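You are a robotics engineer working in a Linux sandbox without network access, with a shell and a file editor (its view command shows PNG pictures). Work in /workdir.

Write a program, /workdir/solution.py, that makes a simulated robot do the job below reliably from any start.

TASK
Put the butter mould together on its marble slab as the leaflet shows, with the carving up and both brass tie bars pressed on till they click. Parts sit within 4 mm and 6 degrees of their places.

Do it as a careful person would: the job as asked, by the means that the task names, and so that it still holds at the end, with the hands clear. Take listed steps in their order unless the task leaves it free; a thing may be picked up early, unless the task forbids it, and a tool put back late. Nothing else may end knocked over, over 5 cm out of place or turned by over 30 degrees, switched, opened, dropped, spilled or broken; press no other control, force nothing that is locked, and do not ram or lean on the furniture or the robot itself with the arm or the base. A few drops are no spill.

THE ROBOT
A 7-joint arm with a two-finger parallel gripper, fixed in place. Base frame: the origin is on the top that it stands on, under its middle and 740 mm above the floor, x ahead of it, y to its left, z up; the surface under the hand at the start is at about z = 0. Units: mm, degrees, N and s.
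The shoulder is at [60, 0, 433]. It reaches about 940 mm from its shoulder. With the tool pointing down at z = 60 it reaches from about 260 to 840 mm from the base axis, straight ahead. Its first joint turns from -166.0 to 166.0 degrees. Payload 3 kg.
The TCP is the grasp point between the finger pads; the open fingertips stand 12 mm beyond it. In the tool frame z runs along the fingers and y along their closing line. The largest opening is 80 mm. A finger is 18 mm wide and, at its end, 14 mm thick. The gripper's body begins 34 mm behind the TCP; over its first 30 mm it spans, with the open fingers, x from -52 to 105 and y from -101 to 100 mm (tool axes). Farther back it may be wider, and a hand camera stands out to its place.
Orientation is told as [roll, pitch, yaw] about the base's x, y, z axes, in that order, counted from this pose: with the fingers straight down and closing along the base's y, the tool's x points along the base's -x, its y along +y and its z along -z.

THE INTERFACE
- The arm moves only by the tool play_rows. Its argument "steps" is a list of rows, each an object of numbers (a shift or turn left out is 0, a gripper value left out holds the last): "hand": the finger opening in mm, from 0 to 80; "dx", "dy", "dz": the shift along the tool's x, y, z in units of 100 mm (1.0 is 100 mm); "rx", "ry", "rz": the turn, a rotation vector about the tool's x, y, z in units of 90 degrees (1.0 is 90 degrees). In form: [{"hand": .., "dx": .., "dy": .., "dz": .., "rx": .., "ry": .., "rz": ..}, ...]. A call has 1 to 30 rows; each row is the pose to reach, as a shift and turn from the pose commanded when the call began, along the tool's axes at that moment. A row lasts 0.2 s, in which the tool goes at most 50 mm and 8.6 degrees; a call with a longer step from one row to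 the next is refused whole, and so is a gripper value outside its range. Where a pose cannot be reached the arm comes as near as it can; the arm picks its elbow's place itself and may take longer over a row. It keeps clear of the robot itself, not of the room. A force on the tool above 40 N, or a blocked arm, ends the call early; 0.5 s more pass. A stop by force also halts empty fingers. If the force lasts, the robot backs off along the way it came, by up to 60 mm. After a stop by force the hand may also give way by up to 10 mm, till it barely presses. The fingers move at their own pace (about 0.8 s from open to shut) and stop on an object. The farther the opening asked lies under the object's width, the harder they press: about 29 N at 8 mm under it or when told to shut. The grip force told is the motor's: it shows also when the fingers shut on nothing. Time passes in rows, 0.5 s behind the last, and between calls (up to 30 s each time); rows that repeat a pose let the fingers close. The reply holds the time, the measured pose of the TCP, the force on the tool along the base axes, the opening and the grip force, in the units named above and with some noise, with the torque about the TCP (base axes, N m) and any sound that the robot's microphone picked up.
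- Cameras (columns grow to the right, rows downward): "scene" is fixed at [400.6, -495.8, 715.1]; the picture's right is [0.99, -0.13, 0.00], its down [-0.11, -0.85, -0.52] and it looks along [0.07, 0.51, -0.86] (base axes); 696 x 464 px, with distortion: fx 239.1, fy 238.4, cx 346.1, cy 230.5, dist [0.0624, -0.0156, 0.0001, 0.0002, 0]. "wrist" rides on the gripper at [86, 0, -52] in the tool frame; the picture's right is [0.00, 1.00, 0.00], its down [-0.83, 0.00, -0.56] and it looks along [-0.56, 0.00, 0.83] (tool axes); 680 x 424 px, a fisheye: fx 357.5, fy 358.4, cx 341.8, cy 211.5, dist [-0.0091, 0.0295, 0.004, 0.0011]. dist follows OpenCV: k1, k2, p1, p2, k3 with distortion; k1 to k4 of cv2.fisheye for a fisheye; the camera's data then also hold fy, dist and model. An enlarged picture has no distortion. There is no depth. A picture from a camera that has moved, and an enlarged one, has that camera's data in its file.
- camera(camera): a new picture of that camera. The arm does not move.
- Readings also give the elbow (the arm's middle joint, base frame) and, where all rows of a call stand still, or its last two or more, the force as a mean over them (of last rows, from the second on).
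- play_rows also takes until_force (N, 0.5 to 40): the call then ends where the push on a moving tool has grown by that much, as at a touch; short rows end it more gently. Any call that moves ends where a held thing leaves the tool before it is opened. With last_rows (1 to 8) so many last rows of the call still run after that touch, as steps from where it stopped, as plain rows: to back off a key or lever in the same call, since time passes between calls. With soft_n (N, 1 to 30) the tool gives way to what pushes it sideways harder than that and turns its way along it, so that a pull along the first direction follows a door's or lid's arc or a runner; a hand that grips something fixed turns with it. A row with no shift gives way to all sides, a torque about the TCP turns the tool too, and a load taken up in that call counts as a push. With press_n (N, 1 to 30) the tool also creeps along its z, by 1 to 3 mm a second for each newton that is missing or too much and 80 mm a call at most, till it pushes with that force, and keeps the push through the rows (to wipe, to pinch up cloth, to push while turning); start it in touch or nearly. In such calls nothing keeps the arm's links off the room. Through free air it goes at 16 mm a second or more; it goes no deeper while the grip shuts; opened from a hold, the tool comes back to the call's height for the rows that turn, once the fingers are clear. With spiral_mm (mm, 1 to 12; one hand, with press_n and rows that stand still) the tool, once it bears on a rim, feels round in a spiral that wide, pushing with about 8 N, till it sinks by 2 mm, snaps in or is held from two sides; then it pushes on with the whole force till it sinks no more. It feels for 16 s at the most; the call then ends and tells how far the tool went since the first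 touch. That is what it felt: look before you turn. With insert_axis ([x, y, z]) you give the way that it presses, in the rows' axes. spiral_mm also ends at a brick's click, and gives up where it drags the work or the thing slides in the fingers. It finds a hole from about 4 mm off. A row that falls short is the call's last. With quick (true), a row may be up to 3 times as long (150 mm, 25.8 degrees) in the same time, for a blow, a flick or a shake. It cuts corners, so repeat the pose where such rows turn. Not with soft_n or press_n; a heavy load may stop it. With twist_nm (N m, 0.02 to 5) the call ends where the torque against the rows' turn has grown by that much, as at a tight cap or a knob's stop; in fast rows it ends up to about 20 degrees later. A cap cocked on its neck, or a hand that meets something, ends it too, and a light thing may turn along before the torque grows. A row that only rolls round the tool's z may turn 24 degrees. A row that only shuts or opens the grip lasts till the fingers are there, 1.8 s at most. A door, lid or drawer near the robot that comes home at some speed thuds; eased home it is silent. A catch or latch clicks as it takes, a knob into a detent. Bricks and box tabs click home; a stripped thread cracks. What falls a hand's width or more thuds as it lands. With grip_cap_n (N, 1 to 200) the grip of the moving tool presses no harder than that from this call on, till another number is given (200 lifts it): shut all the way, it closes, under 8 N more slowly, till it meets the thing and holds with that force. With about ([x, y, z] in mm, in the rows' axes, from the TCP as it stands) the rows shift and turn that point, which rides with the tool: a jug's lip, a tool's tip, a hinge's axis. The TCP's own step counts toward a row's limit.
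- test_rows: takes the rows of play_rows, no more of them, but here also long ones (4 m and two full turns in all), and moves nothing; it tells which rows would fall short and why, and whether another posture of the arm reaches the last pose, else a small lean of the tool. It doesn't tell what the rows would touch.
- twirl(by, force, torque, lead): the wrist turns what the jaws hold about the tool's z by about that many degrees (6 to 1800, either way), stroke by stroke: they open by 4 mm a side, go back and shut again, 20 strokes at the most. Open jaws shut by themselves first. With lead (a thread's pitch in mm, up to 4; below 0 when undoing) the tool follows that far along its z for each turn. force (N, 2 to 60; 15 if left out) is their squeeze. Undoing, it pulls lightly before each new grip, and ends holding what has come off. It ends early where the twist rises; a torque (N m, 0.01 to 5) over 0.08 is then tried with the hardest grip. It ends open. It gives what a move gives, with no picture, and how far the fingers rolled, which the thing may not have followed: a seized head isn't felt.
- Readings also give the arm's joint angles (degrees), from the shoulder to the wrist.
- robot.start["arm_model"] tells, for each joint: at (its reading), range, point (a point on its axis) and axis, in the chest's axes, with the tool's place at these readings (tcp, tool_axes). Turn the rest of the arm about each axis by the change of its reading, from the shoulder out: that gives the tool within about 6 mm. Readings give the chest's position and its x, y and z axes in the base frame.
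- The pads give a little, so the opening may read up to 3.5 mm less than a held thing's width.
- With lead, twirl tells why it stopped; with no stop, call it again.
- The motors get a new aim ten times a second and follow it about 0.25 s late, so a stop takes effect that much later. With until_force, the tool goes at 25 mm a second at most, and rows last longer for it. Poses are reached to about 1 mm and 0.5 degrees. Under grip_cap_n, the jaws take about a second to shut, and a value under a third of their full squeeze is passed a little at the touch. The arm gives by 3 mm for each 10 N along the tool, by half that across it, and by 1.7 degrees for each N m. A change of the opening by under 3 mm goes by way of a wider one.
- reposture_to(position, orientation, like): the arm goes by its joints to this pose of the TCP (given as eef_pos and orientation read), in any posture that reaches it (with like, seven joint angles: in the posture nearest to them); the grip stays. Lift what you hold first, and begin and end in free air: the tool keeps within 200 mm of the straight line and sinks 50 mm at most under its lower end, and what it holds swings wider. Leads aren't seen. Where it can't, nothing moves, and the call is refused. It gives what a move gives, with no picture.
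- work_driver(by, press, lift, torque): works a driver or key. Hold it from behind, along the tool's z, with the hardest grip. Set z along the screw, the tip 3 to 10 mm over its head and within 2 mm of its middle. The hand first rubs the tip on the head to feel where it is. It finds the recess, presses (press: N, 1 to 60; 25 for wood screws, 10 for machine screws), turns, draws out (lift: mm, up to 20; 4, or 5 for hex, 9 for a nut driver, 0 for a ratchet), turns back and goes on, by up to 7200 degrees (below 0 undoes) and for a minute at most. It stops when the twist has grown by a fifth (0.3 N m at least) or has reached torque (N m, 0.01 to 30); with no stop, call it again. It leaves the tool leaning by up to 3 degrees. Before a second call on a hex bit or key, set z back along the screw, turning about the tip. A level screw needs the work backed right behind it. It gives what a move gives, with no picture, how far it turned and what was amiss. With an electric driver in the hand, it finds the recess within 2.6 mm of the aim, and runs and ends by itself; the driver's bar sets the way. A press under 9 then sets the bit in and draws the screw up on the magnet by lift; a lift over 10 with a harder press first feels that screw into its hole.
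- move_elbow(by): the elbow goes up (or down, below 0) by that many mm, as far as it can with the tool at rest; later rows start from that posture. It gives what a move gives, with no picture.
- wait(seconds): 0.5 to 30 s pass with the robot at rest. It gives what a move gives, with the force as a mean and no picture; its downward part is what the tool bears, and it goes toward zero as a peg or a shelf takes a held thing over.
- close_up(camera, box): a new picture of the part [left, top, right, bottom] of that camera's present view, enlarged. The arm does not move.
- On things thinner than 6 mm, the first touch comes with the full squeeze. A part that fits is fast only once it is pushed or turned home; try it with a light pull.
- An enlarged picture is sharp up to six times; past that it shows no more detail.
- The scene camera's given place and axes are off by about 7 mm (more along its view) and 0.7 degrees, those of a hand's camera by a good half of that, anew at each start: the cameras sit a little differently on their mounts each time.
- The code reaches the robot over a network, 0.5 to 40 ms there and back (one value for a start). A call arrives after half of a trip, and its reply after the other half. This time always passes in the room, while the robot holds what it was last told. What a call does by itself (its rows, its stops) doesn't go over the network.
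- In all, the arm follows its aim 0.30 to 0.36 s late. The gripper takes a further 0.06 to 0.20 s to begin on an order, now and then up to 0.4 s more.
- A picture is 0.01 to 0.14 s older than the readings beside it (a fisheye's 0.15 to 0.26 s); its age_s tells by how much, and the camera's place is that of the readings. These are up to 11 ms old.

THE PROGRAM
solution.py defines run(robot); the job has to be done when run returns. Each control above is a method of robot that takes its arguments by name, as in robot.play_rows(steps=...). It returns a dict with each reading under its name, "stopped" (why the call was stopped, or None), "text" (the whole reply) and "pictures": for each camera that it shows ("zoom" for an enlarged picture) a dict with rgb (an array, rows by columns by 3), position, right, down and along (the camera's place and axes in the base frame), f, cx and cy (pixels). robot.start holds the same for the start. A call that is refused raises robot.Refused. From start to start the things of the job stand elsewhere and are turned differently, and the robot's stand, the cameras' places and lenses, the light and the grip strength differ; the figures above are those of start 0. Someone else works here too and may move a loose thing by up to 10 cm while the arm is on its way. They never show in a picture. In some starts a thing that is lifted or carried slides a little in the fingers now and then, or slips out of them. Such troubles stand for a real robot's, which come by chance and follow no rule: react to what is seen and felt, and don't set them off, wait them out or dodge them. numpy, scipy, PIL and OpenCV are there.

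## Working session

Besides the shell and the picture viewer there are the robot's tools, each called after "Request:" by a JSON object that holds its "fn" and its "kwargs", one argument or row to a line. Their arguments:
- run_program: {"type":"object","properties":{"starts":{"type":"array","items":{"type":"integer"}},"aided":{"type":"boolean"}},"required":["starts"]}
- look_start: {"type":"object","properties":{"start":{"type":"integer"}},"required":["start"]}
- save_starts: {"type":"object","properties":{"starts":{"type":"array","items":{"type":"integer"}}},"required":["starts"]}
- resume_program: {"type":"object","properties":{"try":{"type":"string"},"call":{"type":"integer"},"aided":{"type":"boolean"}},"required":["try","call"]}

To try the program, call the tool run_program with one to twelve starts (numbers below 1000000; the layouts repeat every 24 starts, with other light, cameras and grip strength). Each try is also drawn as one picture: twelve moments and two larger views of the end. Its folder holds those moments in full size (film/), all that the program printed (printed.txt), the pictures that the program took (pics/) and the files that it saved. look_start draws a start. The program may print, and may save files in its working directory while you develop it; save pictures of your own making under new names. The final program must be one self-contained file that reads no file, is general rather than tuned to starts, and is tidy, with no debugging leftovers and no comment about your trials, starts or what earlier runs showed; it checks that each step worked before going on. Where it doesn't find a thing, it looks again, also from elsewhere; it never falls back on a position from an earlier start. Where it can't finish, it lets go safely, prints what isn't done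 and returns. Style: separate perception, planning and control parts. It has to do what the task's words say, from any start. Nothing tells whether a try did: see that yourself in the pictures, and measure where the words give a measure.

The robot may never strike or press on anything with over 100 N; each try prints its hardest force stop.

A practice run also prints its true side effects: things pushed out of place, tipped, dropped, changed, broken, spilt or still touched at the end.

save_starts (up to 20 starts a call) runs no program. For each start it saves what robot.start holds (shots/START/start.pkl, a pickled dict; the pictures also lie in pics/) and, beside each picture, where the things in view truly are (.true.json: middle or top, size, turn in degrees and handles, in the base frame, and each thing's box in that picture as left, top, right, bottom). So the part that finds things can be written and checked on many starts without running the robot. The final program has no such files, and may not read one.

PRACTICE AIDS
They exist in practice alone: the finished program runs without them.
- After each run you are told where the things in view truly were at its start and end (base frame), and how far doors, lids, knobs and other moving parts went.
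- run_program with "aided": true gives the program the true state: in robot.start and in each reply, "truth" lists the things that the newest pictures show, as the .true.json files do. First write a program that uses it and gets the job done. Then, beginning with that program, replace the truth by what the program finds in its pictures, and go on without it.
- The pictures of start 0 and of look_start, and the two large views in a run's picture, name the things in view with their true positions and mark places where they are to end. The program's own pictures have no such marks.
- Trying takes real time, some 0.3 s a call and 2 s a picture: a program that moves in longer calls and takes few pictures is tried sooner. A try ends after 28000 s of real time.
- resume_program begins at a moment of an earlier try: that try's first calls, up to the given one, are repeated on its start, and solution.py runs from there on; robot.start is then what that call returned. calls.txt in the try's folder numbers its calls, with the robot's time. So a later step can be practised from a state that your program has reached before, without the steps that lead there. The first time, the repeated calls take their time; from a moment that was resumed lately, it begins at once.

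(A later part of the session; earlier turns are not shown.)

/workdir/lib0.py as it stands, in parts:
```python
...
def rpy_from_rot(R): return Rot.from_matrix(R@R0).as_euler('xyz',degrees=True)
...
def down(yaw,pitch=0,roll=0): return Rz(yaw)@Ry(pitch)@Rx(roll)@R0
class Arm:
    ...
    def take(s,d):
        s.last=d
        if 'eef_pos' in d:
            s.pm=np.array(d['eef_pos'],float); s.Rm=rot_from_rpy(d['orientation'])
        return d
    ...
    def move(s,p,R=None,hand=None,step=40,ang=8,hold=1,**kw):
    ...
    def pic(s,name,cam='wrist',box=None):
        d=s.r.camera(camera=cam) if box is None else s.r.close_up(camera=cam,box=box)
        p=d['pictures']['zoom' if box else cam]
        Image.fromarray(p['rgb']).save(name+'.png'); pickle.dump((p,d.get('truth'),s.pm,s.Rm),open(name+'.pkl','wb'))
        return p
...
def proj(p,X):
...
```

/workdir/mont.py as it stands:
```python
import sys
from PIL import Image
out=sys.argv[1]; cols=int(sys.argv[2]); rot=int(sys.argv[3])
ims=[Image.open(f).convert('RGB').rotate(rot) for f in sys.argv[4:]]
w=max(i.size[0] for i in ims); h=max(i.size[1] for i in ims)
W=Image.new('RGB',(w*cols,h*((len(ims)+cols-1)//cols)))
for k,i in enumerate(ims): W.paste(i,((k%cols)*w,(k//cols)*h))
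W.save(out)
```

View /workdir/v/panels.png

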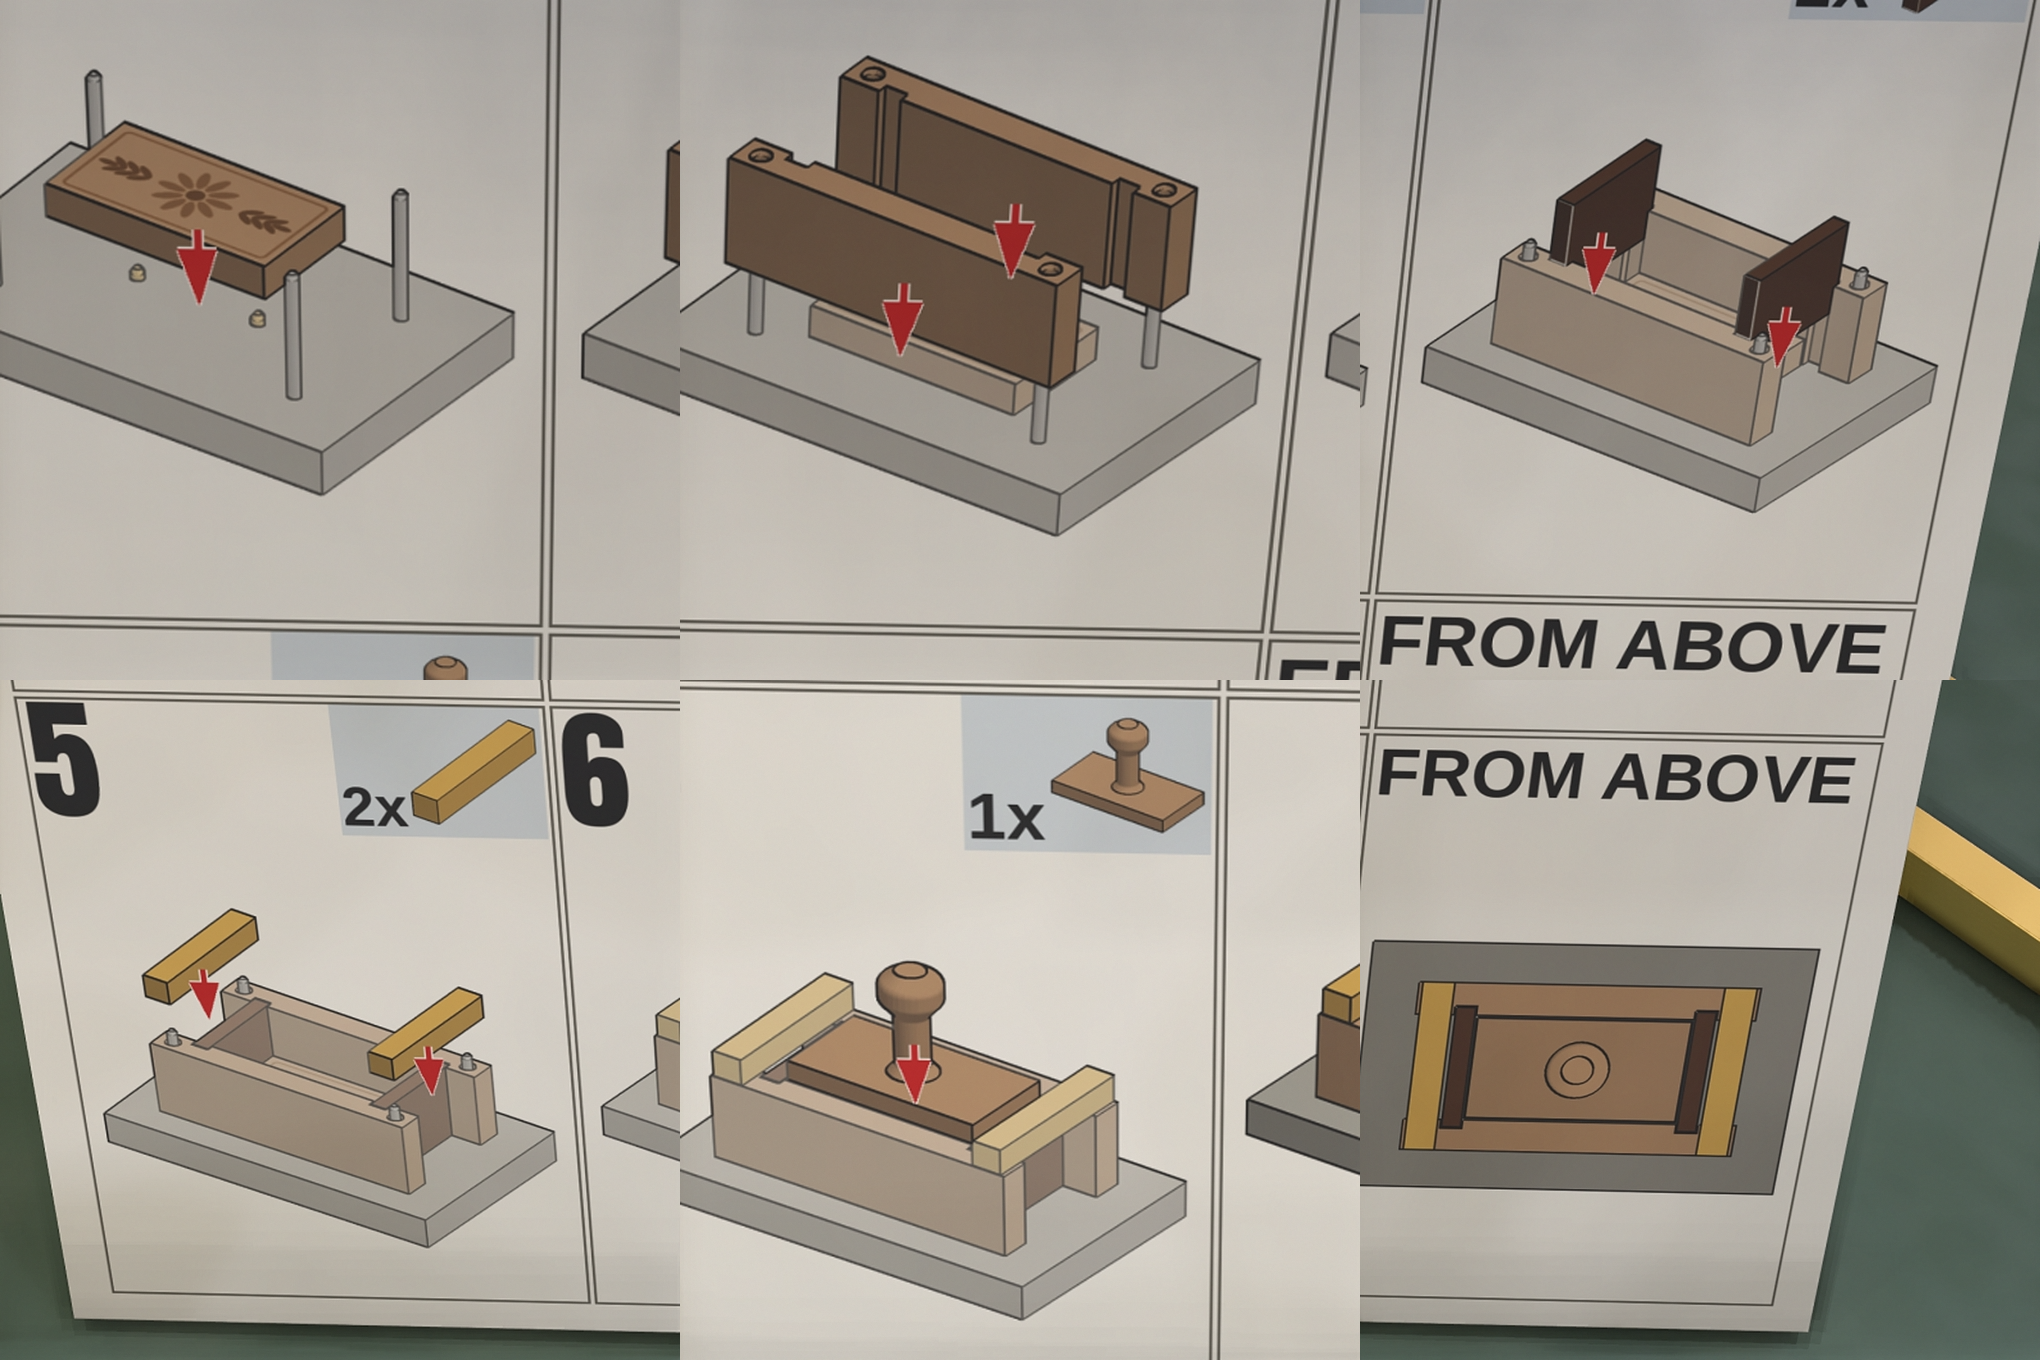

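View /workdir/v/parts.png

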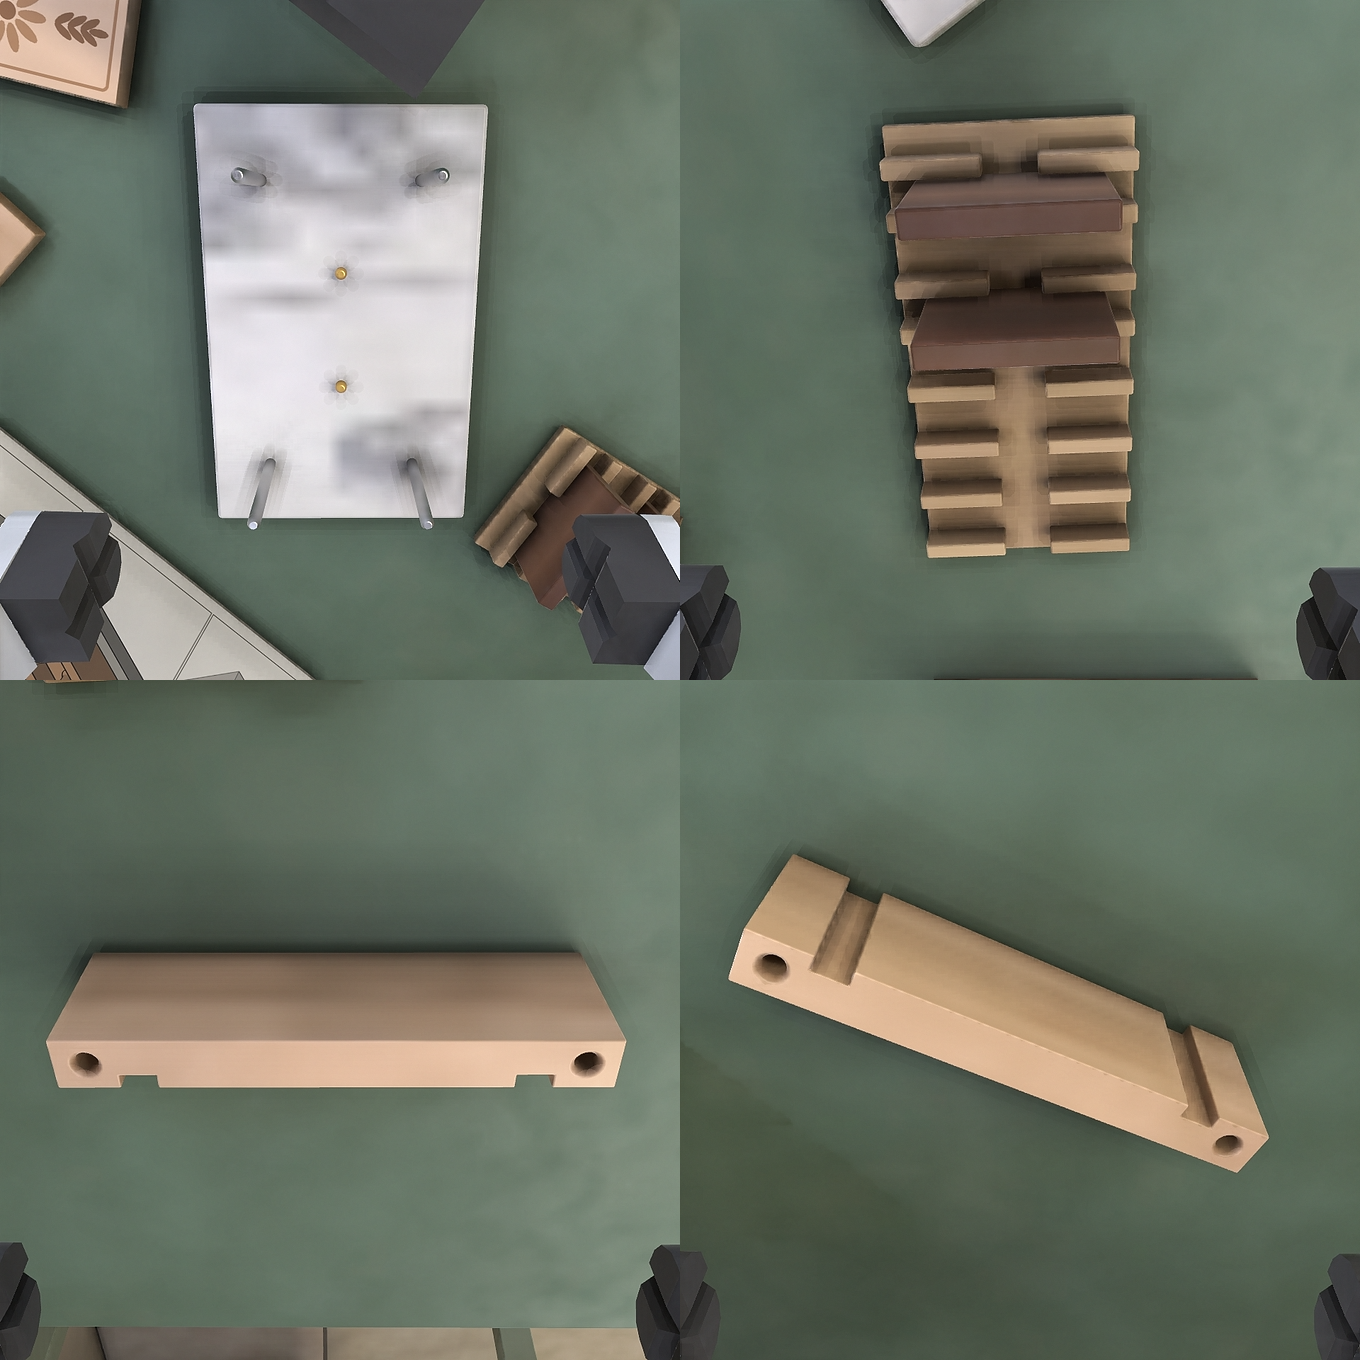

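```bash
cd /workdir; python3 - <<'E'
import pickle,numpy as np
for s in range(24):
    d=pickle.load(open(f'shots/{s}/start.pkl','rb'))
    m=d['arm_model']; P=np.array(m['point'])
    print(s,m['point'][0],d['chest position'],m['range'][6],m['range'][5], np.round(np.linalg.norm(np.diff(P,axis=0),axis=1),1), np.round(np.array(m['tcp'])+d['chest position']-d['eef_pos'],1))
E
cat lib0.py > solution.py; cat >> solution.py <<'E'
def run(robot):
    a=Arm(robot)
    sc=robot.start['pictures']['scene']
    print(sc['position'])
    P=np.array([380,-330,400.])
    a.move([450,0,400],down(0))
    k=0
    for yaw,pitch,roll,h in ((0,0,0,80),(-90,0,0,80),(-90,0,0,20),(-180,0,0,80),(0,0,-60,80),(-90,-70,0,80)):
        d=a.move(P,down(yaw,pitch,roll),hand=h,hold=5); print(d['text'])
        a.p,a.R=a.pm,a.Rm
        u,v=proj(sc,a.pm-a.Rm[:,2]*50)[0]; hh=130
        a.pic(f'hand{k}','scene',box=[int(max(0,u-hh)),int(max(0,v-hh)),int(min(696,u+hh)),int(min(464,v+hh))]); k+=1
    a.move([450,0,400],down(0))
    d=a.move([200,0,250],down(0)); print(d['text'])
    d=a.take(robot.play_rows(steps=[{}]*3)); print(d['text'])
    d=robot.test_rows(steps=[dict(dx=-4),dict(dx=-8)]); print(d)
E
```

```text
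0 [60.0, 0.0, 0.0] [-0.0, 0.1, 432.9] [-209.0, 119.0] [-33.0, 179.0] [  0.  316.   82.5 392.8   0.  138.5] [ 0.3  0.1 -0.2]
1 [60.0, 0.0, 0.0] [0.1, 0.1, 433.1] [-209.0, 119.0] [-33.0, 179.0] [  0.  316.   82.5 392.7   0.  138.6] [0.2 0.1 0. ]
2 [60.0, 0.0, 0.0] [-0.1, 0.2, 433.0] [-209.0, 119.0] [-33.0, 179.0] [  0.  316.   82.6 392.8   0.  138.5] [-0.3  0.4 -0.1]
3 [60.0, 0.0, 0.0] [0.2, 0.1, 433.0] [-209.0, 119.0] [-33.0, 179.0] [  0.  316.1  82.6 392.7   0.  138.5] [ 0.2  0.2 -0.1]
4 [60.0, 0.0, 0.0] [-0.0, 0.1, 433.1] [-209.0, 119.0] [-33.0, 179.0] [  0.  316.1  82.6 392.7   0.  138.6] [ 0.1  0.2 -0.1]
5 [60.0, 0.0, 0.0] [-0.1, 0.1, 432.9] [-209.0, 119.0] [-33.0, 179.0] [  0.  316.   82.5 392.8   0.  138.5] [-0.   0.1 -0.1]
6 [60.0, 0.0, 0.0] [0.1, -0.0, 433.0] [-209.0, 119.0] [-33.0, 179.0] [  0.  316.   82.5 392.8   0.  138.6] [ 0.   0.1 -0.1]
7 [60.0, 0.0, 0.0] [0.1, -0.0, 432.9] [-209.0, 119.0] [-33.0, 179.0] [  0.  316.   82.6 392.8   0.  138.6] [-0.1  0.  -0.1]
8 [60.0, 0.0, 0.0] [-0.1, 0.1, 433.1] [-209.0, 119.0] [-33.0, 179.0] [  0.  316.1  82.5 392.8   0.  138.5] [-0.4  0.2  0.3]
9 [60.0, 0.0, 0.0] [0.0, 0.1, 433.0] [-209.0, 119.0] [-33.0, 179.0] [  0.  316.   82.5 392.7   0.  138.6] [0.3 0.  0. ]
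10 [60.0, 0.0, 0.0] [0.0, -0.2, 433.0] [-209.0, 119.0] [-33.0, 179.0] [  0.  316.1  82.5 392.8   0.  138.5] [-0.1 -0.1  0. ]
11 [60.0, 0.0, 0.0] [0.1, -0.1, 433.1] [-209.0, 119.0] [-33.0, 179.0] [  0.  316.1  82.5 392.8   0.  138.5] [0.2 0.  0.2]
12 [60.0, 0.0, 0.0] [0.0, 0.2, 432.9] [-209.0, 119.0] [-33.0, 179.0] [  0.  316.   82.5 392.7   0.  138.5] [ 0.   0.2 -0. ]
13 [60.0, 0.0, 0.0] [-0.0, 0.0, 433.0] [-209.0, 119.0] [-33.0, 179.0] [  0.  316.1  82.5 392.8   0.  138.5] [ 0.1  0.2 -0.1]
14 [60.0, 0.0, 0.0] [-0.1, -0.0, 433.0] [-209.0, 119.0] [-33.0, 179.0] [  0.  316.1  82.5 392.7   0.  138.5] [-0.3  0.1 -0.2]
15 [60.0, 0.0, 0.0] [0.0, 0.0, 433.0] [-209.0, 119.0] [-33.0, 179.0] [  0.  316.   82.5 392.8   0.  138.6] [-0.1  0.   0. ]
16 [60.0, 0.0, 0.0] [0.1, -0.1, 433.1] [-209.0, 119.0] [-33.0, 179.0] [  0.  316.   82.5 392.8   0.  138.5] [ 0.1 -0.1  0.1]
17 [60.0, 0.0, 0.0] [-0.1, -0.0, 433.0] [-209.0, 119.0] [-33.0, 179.0] [  0.  316.   82.5 392.8   0.  138.5] [-0.3  0.2 -0.1]
18 [60.0, 0.0, 0.0] [-0.1, -0.1, 432.9] [-209.0, 119.0] [-33.0, 179.0] [  0.  316.   82.4 392.8   0.  138.6] [-0.  -0.2 -0.2]
19 [60.0, 0.0, 0.0] [-0.1, 0.1, 433.0] [-209.0, 119.0] [-33.0, 179.0] [  0.  316.   82.5 392.8   0.  138.5] [-0.2  0.2  0.1]
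20 [60.0, 0.0, 0.0] [-0.1, -0.1, 432.9] [-209.0, 119.0] [-33.0, 179.0] [  0.  316.   82.5 392.8   0.  138.5] [ 0.  -0.1  0.1]
21 [60.0, 0.0, 0.0] [-0.1, -0.1, 432.9] [-209.0, 119.0] [-33.0, 179.0] [  0.  316.   82.5 392.8   0.  138.5] [-0.2  0.  -0. ]
22 [60.0, 0.0, 0.0] [0.1, -0.1, 433.1] [-209.0, 119.0] [-33.0, 179.0] [  0.  316.   82.5 392.7   0.  138.6] [ 0.3 -0.1 -0.1]
23 [60.0, 0.0, 0.0] [-0.1, -0.0, 433.0] [-209.0, 119.0] [-33.0, 179.0] [  0.  316.   82.6 392.8   0.  138.5] [-0.1  0.   0. ]
```

Request:
{"fn": "run_program", "kwargs": {
  "starts": [1]
}}

```text
start 1: the program ran to its end; ended at 38 s after 17 calls; force stops 0; side effects: none; picture: runs/006_start1/film.png
truly, at the start (base frame, mm): marble slab middle [249.0, 252.0, 43.0], turned -145.0 degrees; carved plate middle [216.0, 39.0, 8.0], turned -68.0 degrees; grooved side board middle [223.0, 685.0, 26.0], turned 0.0 degrees; dark end board middle [266.0, 463.0, 32.0], turned -87.0 degrees; grooved side board middle [464.0, 646.0, 26.0], turned 64.0 degrees; dark end board middle [268.0, 419.0, 32.0], turned -87.0 degrees; butter press middle [321.0, 38.0, 37.0], turned -100.0 degrees; brass tie bar middle [491.0, -26.0, 8.0], turned -62.0 degrees; brass tie bar middle [368.0, -87.0, 8.0], turned -145.0 degrees; board stand middle [265.0, 491.0, 9.0], turned -87.0 degrees; butter mould leaflet middle [537.0, 278.0, 133.0], turned -99.0 degrees
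truly, at the end (base frame, mm): marble slab middle [249.0, 252.0, 43.0], turned -145.0 degrees; carved plate middle [216.0, 39.0, 8.0], turned -68.0 degrees; grooved side board middle [223.0, 685.0, 26.0], turned 0.0 degrees; dark end board middle [266.0, 463.0, 32.0], turned -87.0 degrees; grooved side board middle [464.0, 646.0, 26.0], turned 64.0 degrees; dark end board middle [268.0, 419.0, 32.0], turned -87.0 degrees; butter press middle [321.0, 38.0, 37.0], turned -100.0 degrees; brass tie bar middle [491.0, -26.0, 8.0], turned -62.0 degrees; brass tie bar middle [368.0, -87.0, 8.0], turned -145.0 degrees; butter mould leaflet middle [537.0, 278.0, 133.0], turned -99.0 degrees
gles: [-101.1, -21.3, 52.7, 137.1, 20.1, 57.9, 118.6]
elbow: [139.4, 55.8, 744.8]
joints allow a turn about the tool's z of: [30.0, -340.0]
chest position: [0.1, 0.1, 433.1]
chest axes: [[1.0, 0.0, 0.0], [0.0, 1.0, 0.0], [0.0, 0.0, 1.0]]
t: 24.5
eef_pos: [380.0, -330.5, 399.7]
orientation: [-59.8, -0.2, -0.2]
wrist_force: [0.6, 0.1, 0.6]
mean force: [0.33, 0.11, -0.04]
ft_torque: [0.01, -0.02, 0.01]
opening: 79.9
gripper_force: 0.0
joint angles: [-88.4, -30.5, 48.5, 154.9, -76.3, 23.3, 31.3]
elbow: [119.0, 114.7, 735.8]
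joints allow a turn about the tool's z of: [190.0, -240.0]
chest position: [0.1, 0.1, 433.1]
chest axes: [[1.0, 0.0, 0.0], [0.0, 1.0, 0.0], [0.0, 0.0, 1.0]]
t: 28.9
eef_pos: [379.6, -329.6, 400.5]
orientation: [-0.2, -70.2, -89.4]
wrist_force: [-0.5, -0.1, 0.0]
mean force: [0.07, 0.22, -0.27]
ft_torque: [-0.01, -0.01, -0.01]
opening: 79.9
gripper_force: 0.1
joint angles: [-110.0, -61.9, 71.0, 159.5, -56.2, 0.3, 118.7]
elbow: [221.1, 223.3, 604.8]
joints allow a turn about the tool's z of: [100.0, -340.0]
chest position: [0.1, 0.1, 433.1]
chest axes: [[1.0, 0.0, 0.0], [0.0, 1.0, 0.0], [0.0, 0.0, 1.0]]
t: 36.7
eef_pos: [300.5, -1.7, 308.8]
orientation: [0.0, -0.1, -0.3]
wrist_force: [-0.5, -0.3, -0.1]
ft_torque: [0.02, 0.01, 0.02]
opening: 79.9
gripper_force: 0.1
joint angles: [-56.9, -98.8, 68.6, 173.9, 69.7, 100.9, -50.8]
elbow: [-50.2, 308.0, 414.9]
out of reach, approached as far as the arm can: row 5 (row 5: joint 2, 4 at its end (1 is at the shoulder); short by 5.0 mm and 0.0 degrees)
joints allow a turn about the tool's z of: [170.0, -150.0]
chest position: [0.1, 0.1, 433.1]
chest axes: [[1.0, 0.0, 0.0], [0.0, 1.0, 0.0], [0.0, 0.0, 1.0]]
t: 38.0
eef_pos: [300.5, -1.9, 308.6]
orientation: [0.1, 0.0, -0.4]
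wrist_force: [-1.0, -0.1, 0.8]
mean force: [0.34, -0.05, -0.03]
ft_torque: [0.0, 0.02, -0.03]
opening: 79.9
gripper_force: 0.0
joint angles: [-57.1, -98.7, 68.6, 173.8, 69.6, 100.9, -50.9]
elbow: [-48.8, 308.7, 417.0]
joints allow a turn about the tool's z of: [170.0, -150.0]
chest position: [0.1, 0.1, 433.1]
chest axes: [[1.0, 0.0, 0.0], [0.0, 1.0, 0.0], [0.0, 0.0, 1.0]]
{'stopped': None, 'text': 'would fall short: row 2 (row 2: joint 1 at its end (1 is at the shoulder); short by 240.0 mm and 0.0 degrees; no clear posture reaches the last pose from here)', 'would fall short': 'row 2 (row 2: joint 1 at its end (1 is at the shoulder); short by 240.0 mm and 0.0 degrees; no clear posture reaches the last pose from here)', 'pictures': {}}
```

```bash
cd /workdir/runs/006_start1; python3 ../../mont.py ../../v/hand.png 3 0 hand?.png; grep -E "joint ang|eef_pos|orient|out of" printed.txt
```

```text
eef_pos: [377.6, -331.6, 401.3]
orientation: [0.0, 0.0, 0.0]
joint angles: [17.1, -26.6, -59.7, 136.7, -26.4, 60.3, -25.9]
eef_pos: [382.3, -329.4, 399.3]
orientation: [-0.1, -0.1, -90.0]
joint angles: [0.5, -17.9, -44.4, 137.4, -15.1, 56.5, 56.0]
eef_pos: [379.9, -328.5, 399.2]
orientation: [-0.1, -0.1, -90.0]
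joint angles: [0.3, -18.3, -44.3, 137.8, -15.4, 56.5, 56.1]
eef_pos: [380.5, -330.3, 399.9]
orientation: [-0.1, 0.1, -179.9]
joint angles: [-101.1, -21.3, 52.7, 137.1, 20.1, 57.9, 118.6]
eef_pos: [380.0, -330.5, 399.7]
orientation: [-59.8, -0.2, -0.2]
joint angles: [-88.4, -30.5, 48.5, 154.9, -76.3, 23.3, 31.3]
eef_pos: [379.6, -329.6, 400.5]
orientation: [-0.2, -70.2, -89.4]
joint angles: [-110.0, -61.9, 71.0, 159.5, -56.2, 0.3, 118.7]
eef_pos: [300.5, -1.7, 308.8]
orientation: [0.0, -0.1, -0.3]
joint angles: [-56.9, -98.8, 68.6, 173.9, 69.7, 100.9, -50.8]
out of reach, approached as far as the arm can: row 5 (row 5: joint 2, 4 at its end (1 is at the shoulder); short by 5.0 mm and 0.0 degrees)
eef_pos: [300.5, -1.9, 308.6]
orientation: [0.1, 0.0, -0.4]
joint angles: [-57.1, -98.7, 68.6, 173.8, 69.6, 100.9, -50.9]
```

View /workdir/v/hand.png

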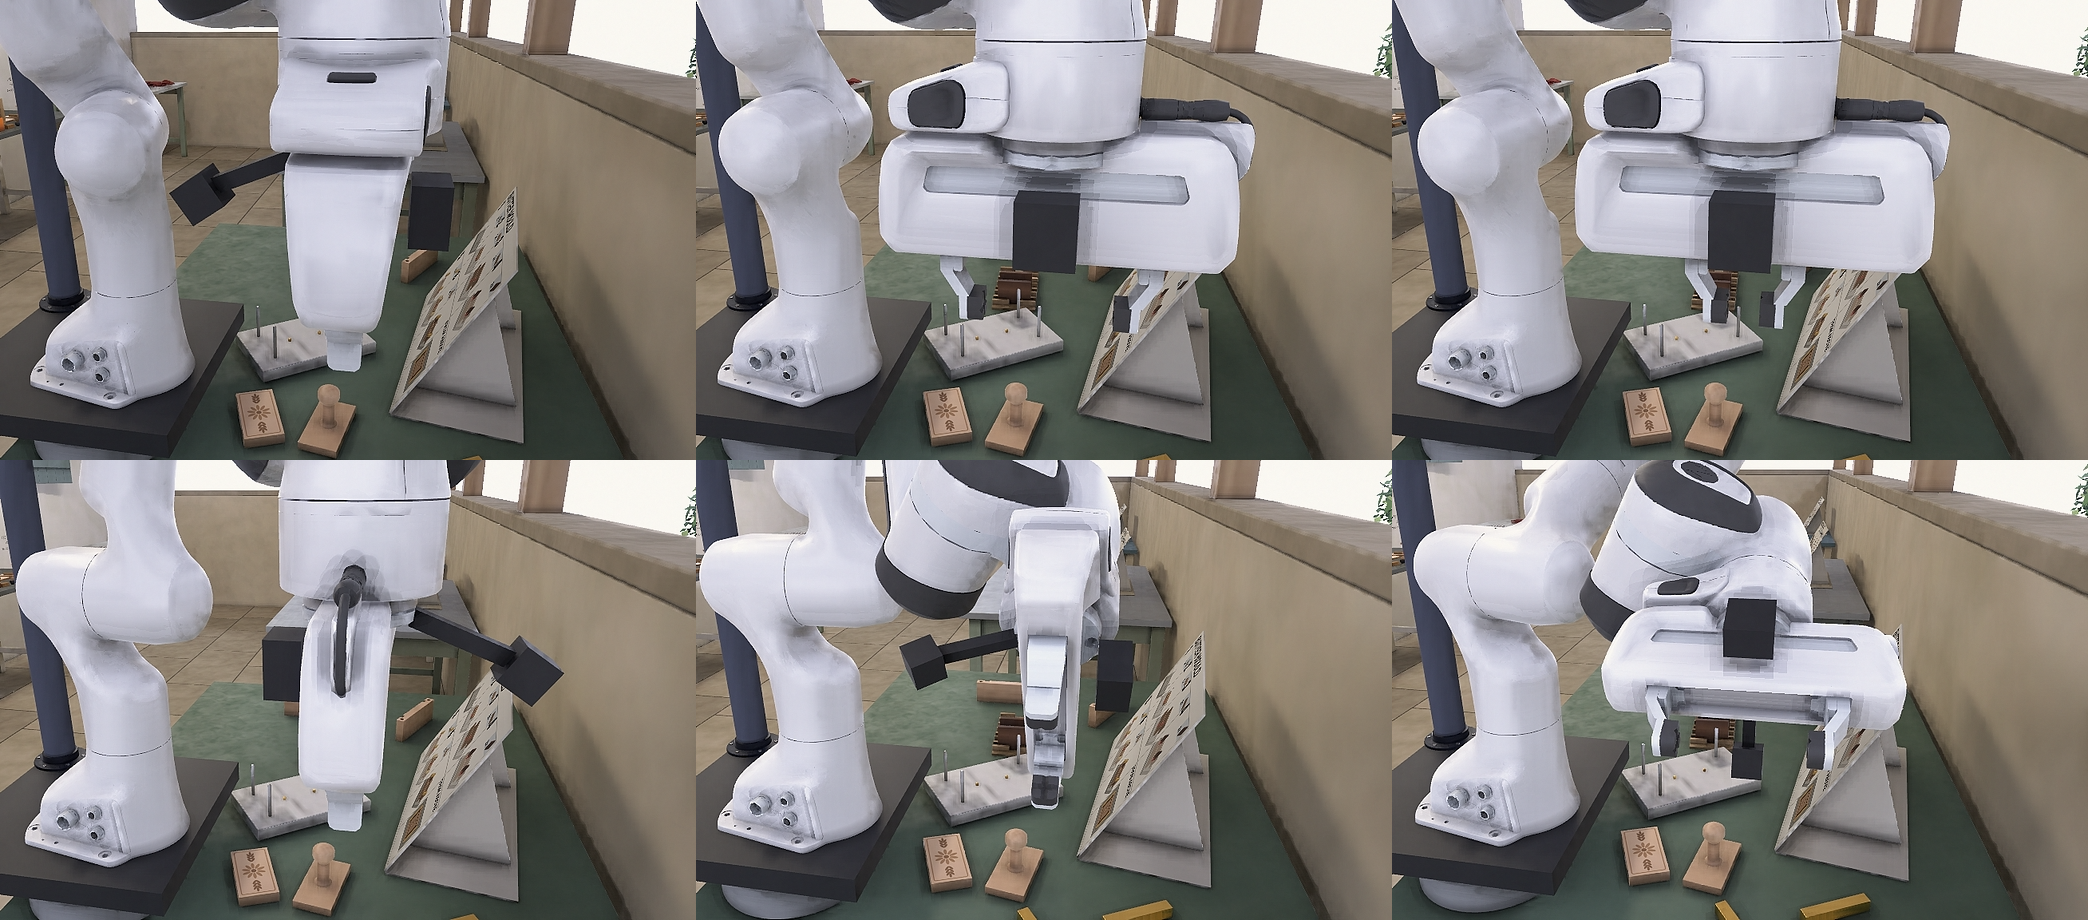

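```bash
cd /workdir; cat > kin0.py <<'E'
class Kin:
    def __init__(s,start):
        m=start['arm_model']; c=np.array(start['chest position']); A=np.array(start['chest axes']).T
        s.q0=np.array(m['at']); s.lim=np.array(m['range'])
        s.pt=np.array(m['point'])@A.T+c; s.ax=np.array(m['axis'])@A.T; s.ax/=np.linalg.norm(s.ax,axis=1)[:,None]
        s.tcp=A@np.array(m['tcp'])+c; s.Rt=A@np.array(m['tool_axes']).T
    def fk(s,q):
        R=np.eye(3); t=np.zeros(3); P=[];Ax=[]
        for i in range(7):
            P.append(R@s.pt[i]+t); Ax.append(R@s.ax[i])
            Ri=cv2.Rodrigues(s.ax[i]*np.radians(q[i]-s.q0[i]))[0]
            t=R@(s.pt[i]-Ri@s.pt[i])+t; R=R@Ri
        return R@s.tcp+t,R@s.Rt,np.array(P),np.array(Ax)
    def ik(s,p,R,q=None,it=60):
        az=np.degrees(np.arctan2(p[1],p[0]-60))
        yaw=np.degrees(np.arctan2(-R[0,1],R[1,1]))
        best=None
        for w in ((-360,0,360) if q is None else (0,)):
            if q is None:
                q7=az-yaw+w
                if not s.lim[6,0]-30<q7<s.lim[6,1]+30: continue
                qq=np.array([az,20,0,120,0,40,q7],float)
            else: qq=np.array(q,float)
            for k in range(it):
                pp,RR,P,Ax=s.fk(qq)
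                e=np.r_[(p-pp)/300,cv2.Rodrigues(R@RR.T)[0].ravel()]
                J=np.r_[np.cross(Ax,pp-P).T/300,Ax.T]
                Ji=J.T@np.linalg.inv(J@J.T+1e-4*np.eye(6))
                n=np.zeros(7); n[2]=-0.5*np.radians(qq[2])
                dq=Ji@e+(np.eye(7)-Ji@J)@n
                dq*=min(1,0.3/np.abs(dq).max())
                qq=np.clip(qq+np.degrees(dq),s.lim[:,0]+1,s.lim[:,1]-1)
            err=np.linalg.norm(e)*300
            if best is None or err<best[1]: best=(qq,err)
        return best
E
cat lib0.py kin0.py > solution.py; cat >> solution.py <<'E'
def run(robot):
    a=Arm(robot); K=Kin(robot.start)
    def show(tag,p,R):
        d=a.last
        print(tag,'t',d['t'],'err',np.round(a.pm-p,1),np.round(Rot.from_matrix(a.Rm@R.T).as_rotvec(degrees=True),2),d['joint angles'],'fk',np.round(K.fk(d['joint angles'])[0]-a.pm,1), d['stopped'])
    for P,R in (([400,-200,200],down(30)),([300,250,150],down(-60)),([223,685,120],down(0)),([60,-260,150],down(-120)),([300,200,150],down(120))):
        P=np.array(P,float)
        for PP in (np.r_[a.pm[:2],330],):
            a.move(PP)
        q,e=K.ik(np.r_[P[:2],330],R); print('ik',np.round(q,1),e)
        try:
            d=a.take(robot.reposture_to(position=[float(v) for v in np.r_[P[:2],330]],orientation=[float(v) for v in rpy_from_rot(R)],like=[float(v) for v in q]))
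        except robot.Refused as ex:
            print('refused',ex); continue
        if P[0]==400: print(d['text'])
        a.p,a.R=np.r_[P[:2],330],R
        show('rep',a.p,R)
        a.move(P,R,hold=0); show('move',P,R)
        for i in range(3):
            a.move(P,R,hold=1); show('hold',P,R)
        for i in range(4):
            a.move(a.p+P-a.pm,R@a.Rm.T@a.R,hold=1); show('corr',P,R)
        a.take(robot.wait(seconds=2)); show('wait',P,R)
        p0=a.p.copy()
        for i in range(1,5):
            a.move(p0-[0,0,10*i],step=5,hold=0); show('down',P-[0,0,10*i],R)
E
```

```text
(no output)
```

Request:
{"fn": "run_program", "kwargs": {
  "starts": [1]
}}

```text
start 1: the program ran to its end; ended at 111 s after 75 calls; force stops 0; side effects: none; picture: runs/007_start1/film.png
truly, at the start (base frame, mm): marble slab middle [249.0, 252.0, 43.0], turned -145.0 degrees; carved plate middle [216.0, 39.0, 8.0], turned -68.0 degrees; grooved side board middle [223.0, 685.0, 26.0], turned 0.0 degrees; dark end board middle [266.0, 463.0, 32.0], turned -87.0 degrees; grooved side board middle [464.0, 646.0, 26.0], turned 64.0 degrees; dark end board middle [268.0, 419.0, 32.0], turned -87.0 degrees; butter press middle [321.0, 38.0, 37.0], turned -100.0 degrees; brass tie bar middle [491.0, -26.0, 8.0], turned -62.0 degrees; brass tie bar middle [368.0, -87.0, 8.0], turned -145.0 degrees; board stand middle [265.0, 491.0, 9.0], turned -87.0 degrees; butter mould leaflet middle [537.0, 278.0, 133.0], turned -99.0 degrees
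truly, at the end (base frame, mm): marble slab middle [249.0, 252.0, 43.0], turned -145.0 degrees; carved plate middle [216.0, 39.0, 8.0], turned -68.0 degrees; grooved side board middle [223.0, 685.0, 26.0], turned 0.0 degrees; dark end board middle [266.0, 463.0, 32.0], turned -87.0 degrees; grooved side board middle [464.0, 646.0, 26.0], turned 64.0 degrees; dark end board middle [268.0, 419.0, 32.0], turned -87.0 degrees; butter press middle [321.0, 38.0, 37.0], turned -100.0 degrees; brass tie bar middle [491.0, -26.0, 8.0], turned -62.0 degrees; brass tie bar middle [368.0, -87.0, 8.0], turned -145.0 degrees; butter mould leaflet middle [537.0, 278.0, 133.0], turned -99.0 degrees; board stand middle [265.0, 491.0, 9.0], turned -87.0 degrees
] None
corr t 80.8 err [-0.3  0.5 -0.9] [ 0.22 -0.01 -0.3 ] [-152.1, -78.6, 107.6, 170.7, 105.4, 76.0, -22.6] fk [-0.2  0.3  0.2] None
wait t 83.3 err [-0.3  0.5 -0.9] [ 0.22 -0.01 -0.3 ] [-152.1, -78.6, 107.6, 170.7, 105.4, 76.0, -22.6] fk [-0.2  0.3  0.2] None
down t 84.3 err [ 0.2  0.5 -0.3] [ 0.22 -0.01 -0.3 ] [-153.0, -78.3, 109.8, 170.0, 107.4, 75.2, -22.9] fk [0.3 0.3 0.2] None
down t 85.4 err [ 0.8 -0.3 -0.4] [ 0.22 -0.01 -0.3 ] [-154.2, -78.3, 112.0, 169.0, 109.3, 74.5, -23.3] fk [ 0.4 -0.2  0.4] None
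down t 86.4 err [0.3 0.8 0.7] [ 0.22 -0.01 -0.3 ] [-155.1, -78.2, 114.1, 168.4, 111.3, 73.9, -23.8] fk [ 1.  -0.3  0.1] None
down t 87.4 err [ 0.6 -0.3 -0.3] [ 0.22 -0.01 -0.3 ] [-156.1, -79.2, 116.5, 167.4, 113.6, 73.9, -24.0] fk [-0.2 -0.2  0.6] None
ik [ 39.8 -34.7  -0.  167.9  -0.   46.8 -80.2] 6.471917183748599e-12
rep t 95.5 err [-0.3  0.   0. ] [-0.14  0.04 -0.  ] [39.7, -34.7, 0.2, 167.9, 0.0, 46.9, -80.1] fk [-0.  -0.1 -0. ] None
move t 97.1 err [0.3 0.7 1.6] [-0.14  0.04 -0.1 ] [39.5, 6.8, 0.1, 169.6, -1.1, 3.7, -79.2] fk [0.3 0.3 0.3] None
hold t 98.2 err [0.1 0.6 1.6] [-0.14  0.04 -0.1 ] [39.5, 6.8, 0.1, 169.6, -1.1, 3.6, -79.2] fk [0.8 0.7 0.5] None
hold t 99.2 err [0.1 0.6 1.6] [-0.14  0.04 -0.1 ] [39.5, 6.8, 0.1, 169.6, -1.1, 3.6, -79.2] fk [0.8 0.7 0.5] None
hold t 100.2 err [0.1 0.6 1.6] [-0.14  0.04 -0.1 ] [39.5, 6.8, 0.1, 169.6, -1.1, 3.6, -79.2] fk [0.8 0.7 0.5] None
corr t 101.3 err [0.2 0.7 0.6] [-0.14  0.04 -0.1 ] [39.5, 7.1, 0.1, 169.6, -1.2, 3.4, -79.2] fk [0.  0.2 0.1] None
corr t 102.3 err [-0.6 -0.6 -0.7] [0.4  0.11 0.4 ] [36.8, 7.3, 2.8, 169.9, 0.4, 2.6, -81.2] fk [0.3 0.4 0.6] None
corr t 103.3 err [ 0.6 -0.3 -0.4] [-0.14  0.04 -0.1 ] [39.5, 7.4, 0.0, 169.6, -1.1, 3.1, -79.3] fk [-0.2  0.4 -0. ] None
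corr t 104.4 err [-0.7  0.7 -0.6] [-0.14  0.04 -0.1 ] [39.7, 7.4, 0.0, 169.7, -1.1, 3.1, -79.1] fk [-0.4 -0.4 -0.2] None
wait t 106.9 err [-0.7  0.6 -0.6] [-0.14  0.04 -0.1 ] [39.7, 7.4, 0.0, 169.7, -1.1, 3.1, -79.1] fk [-0.4 -0.3 -0.2] None
down t 107.9 err [-0.7 -0.1 -1.1] [-0.14  0.04 -0.1 ] [39.8, 10.3, -0.3, 169.1, -1.4, 0.7, -79.0] fk [ 0.2 -0.   0.1] None
down t 108.9 err [ 0.   0.  -0.6] [-0.14  0.04 -0.1 ] [39.8, 13.1, -0.4, 168.4, -1.6, -1.3, -78.9] fk [-0.4 -0.4 -0.5] None
down t 110.0 err [-0.5 -1.  -1.4] [-0.14  0.04 -0.1 ] [39.9, 15.9, -0.6, 167.7, -1.7, -3.6, -78.9] fk [0.7 0.5 0.4] None
down t 111.0 err [-0.5 -1.  -1.6] [-0.14  0.04 -0.1 ] [40.1, 18.8, -0.7, 166.9, -1.8, -5.6, -78.8] fk [-0.2  0.6 -0.2] None
```

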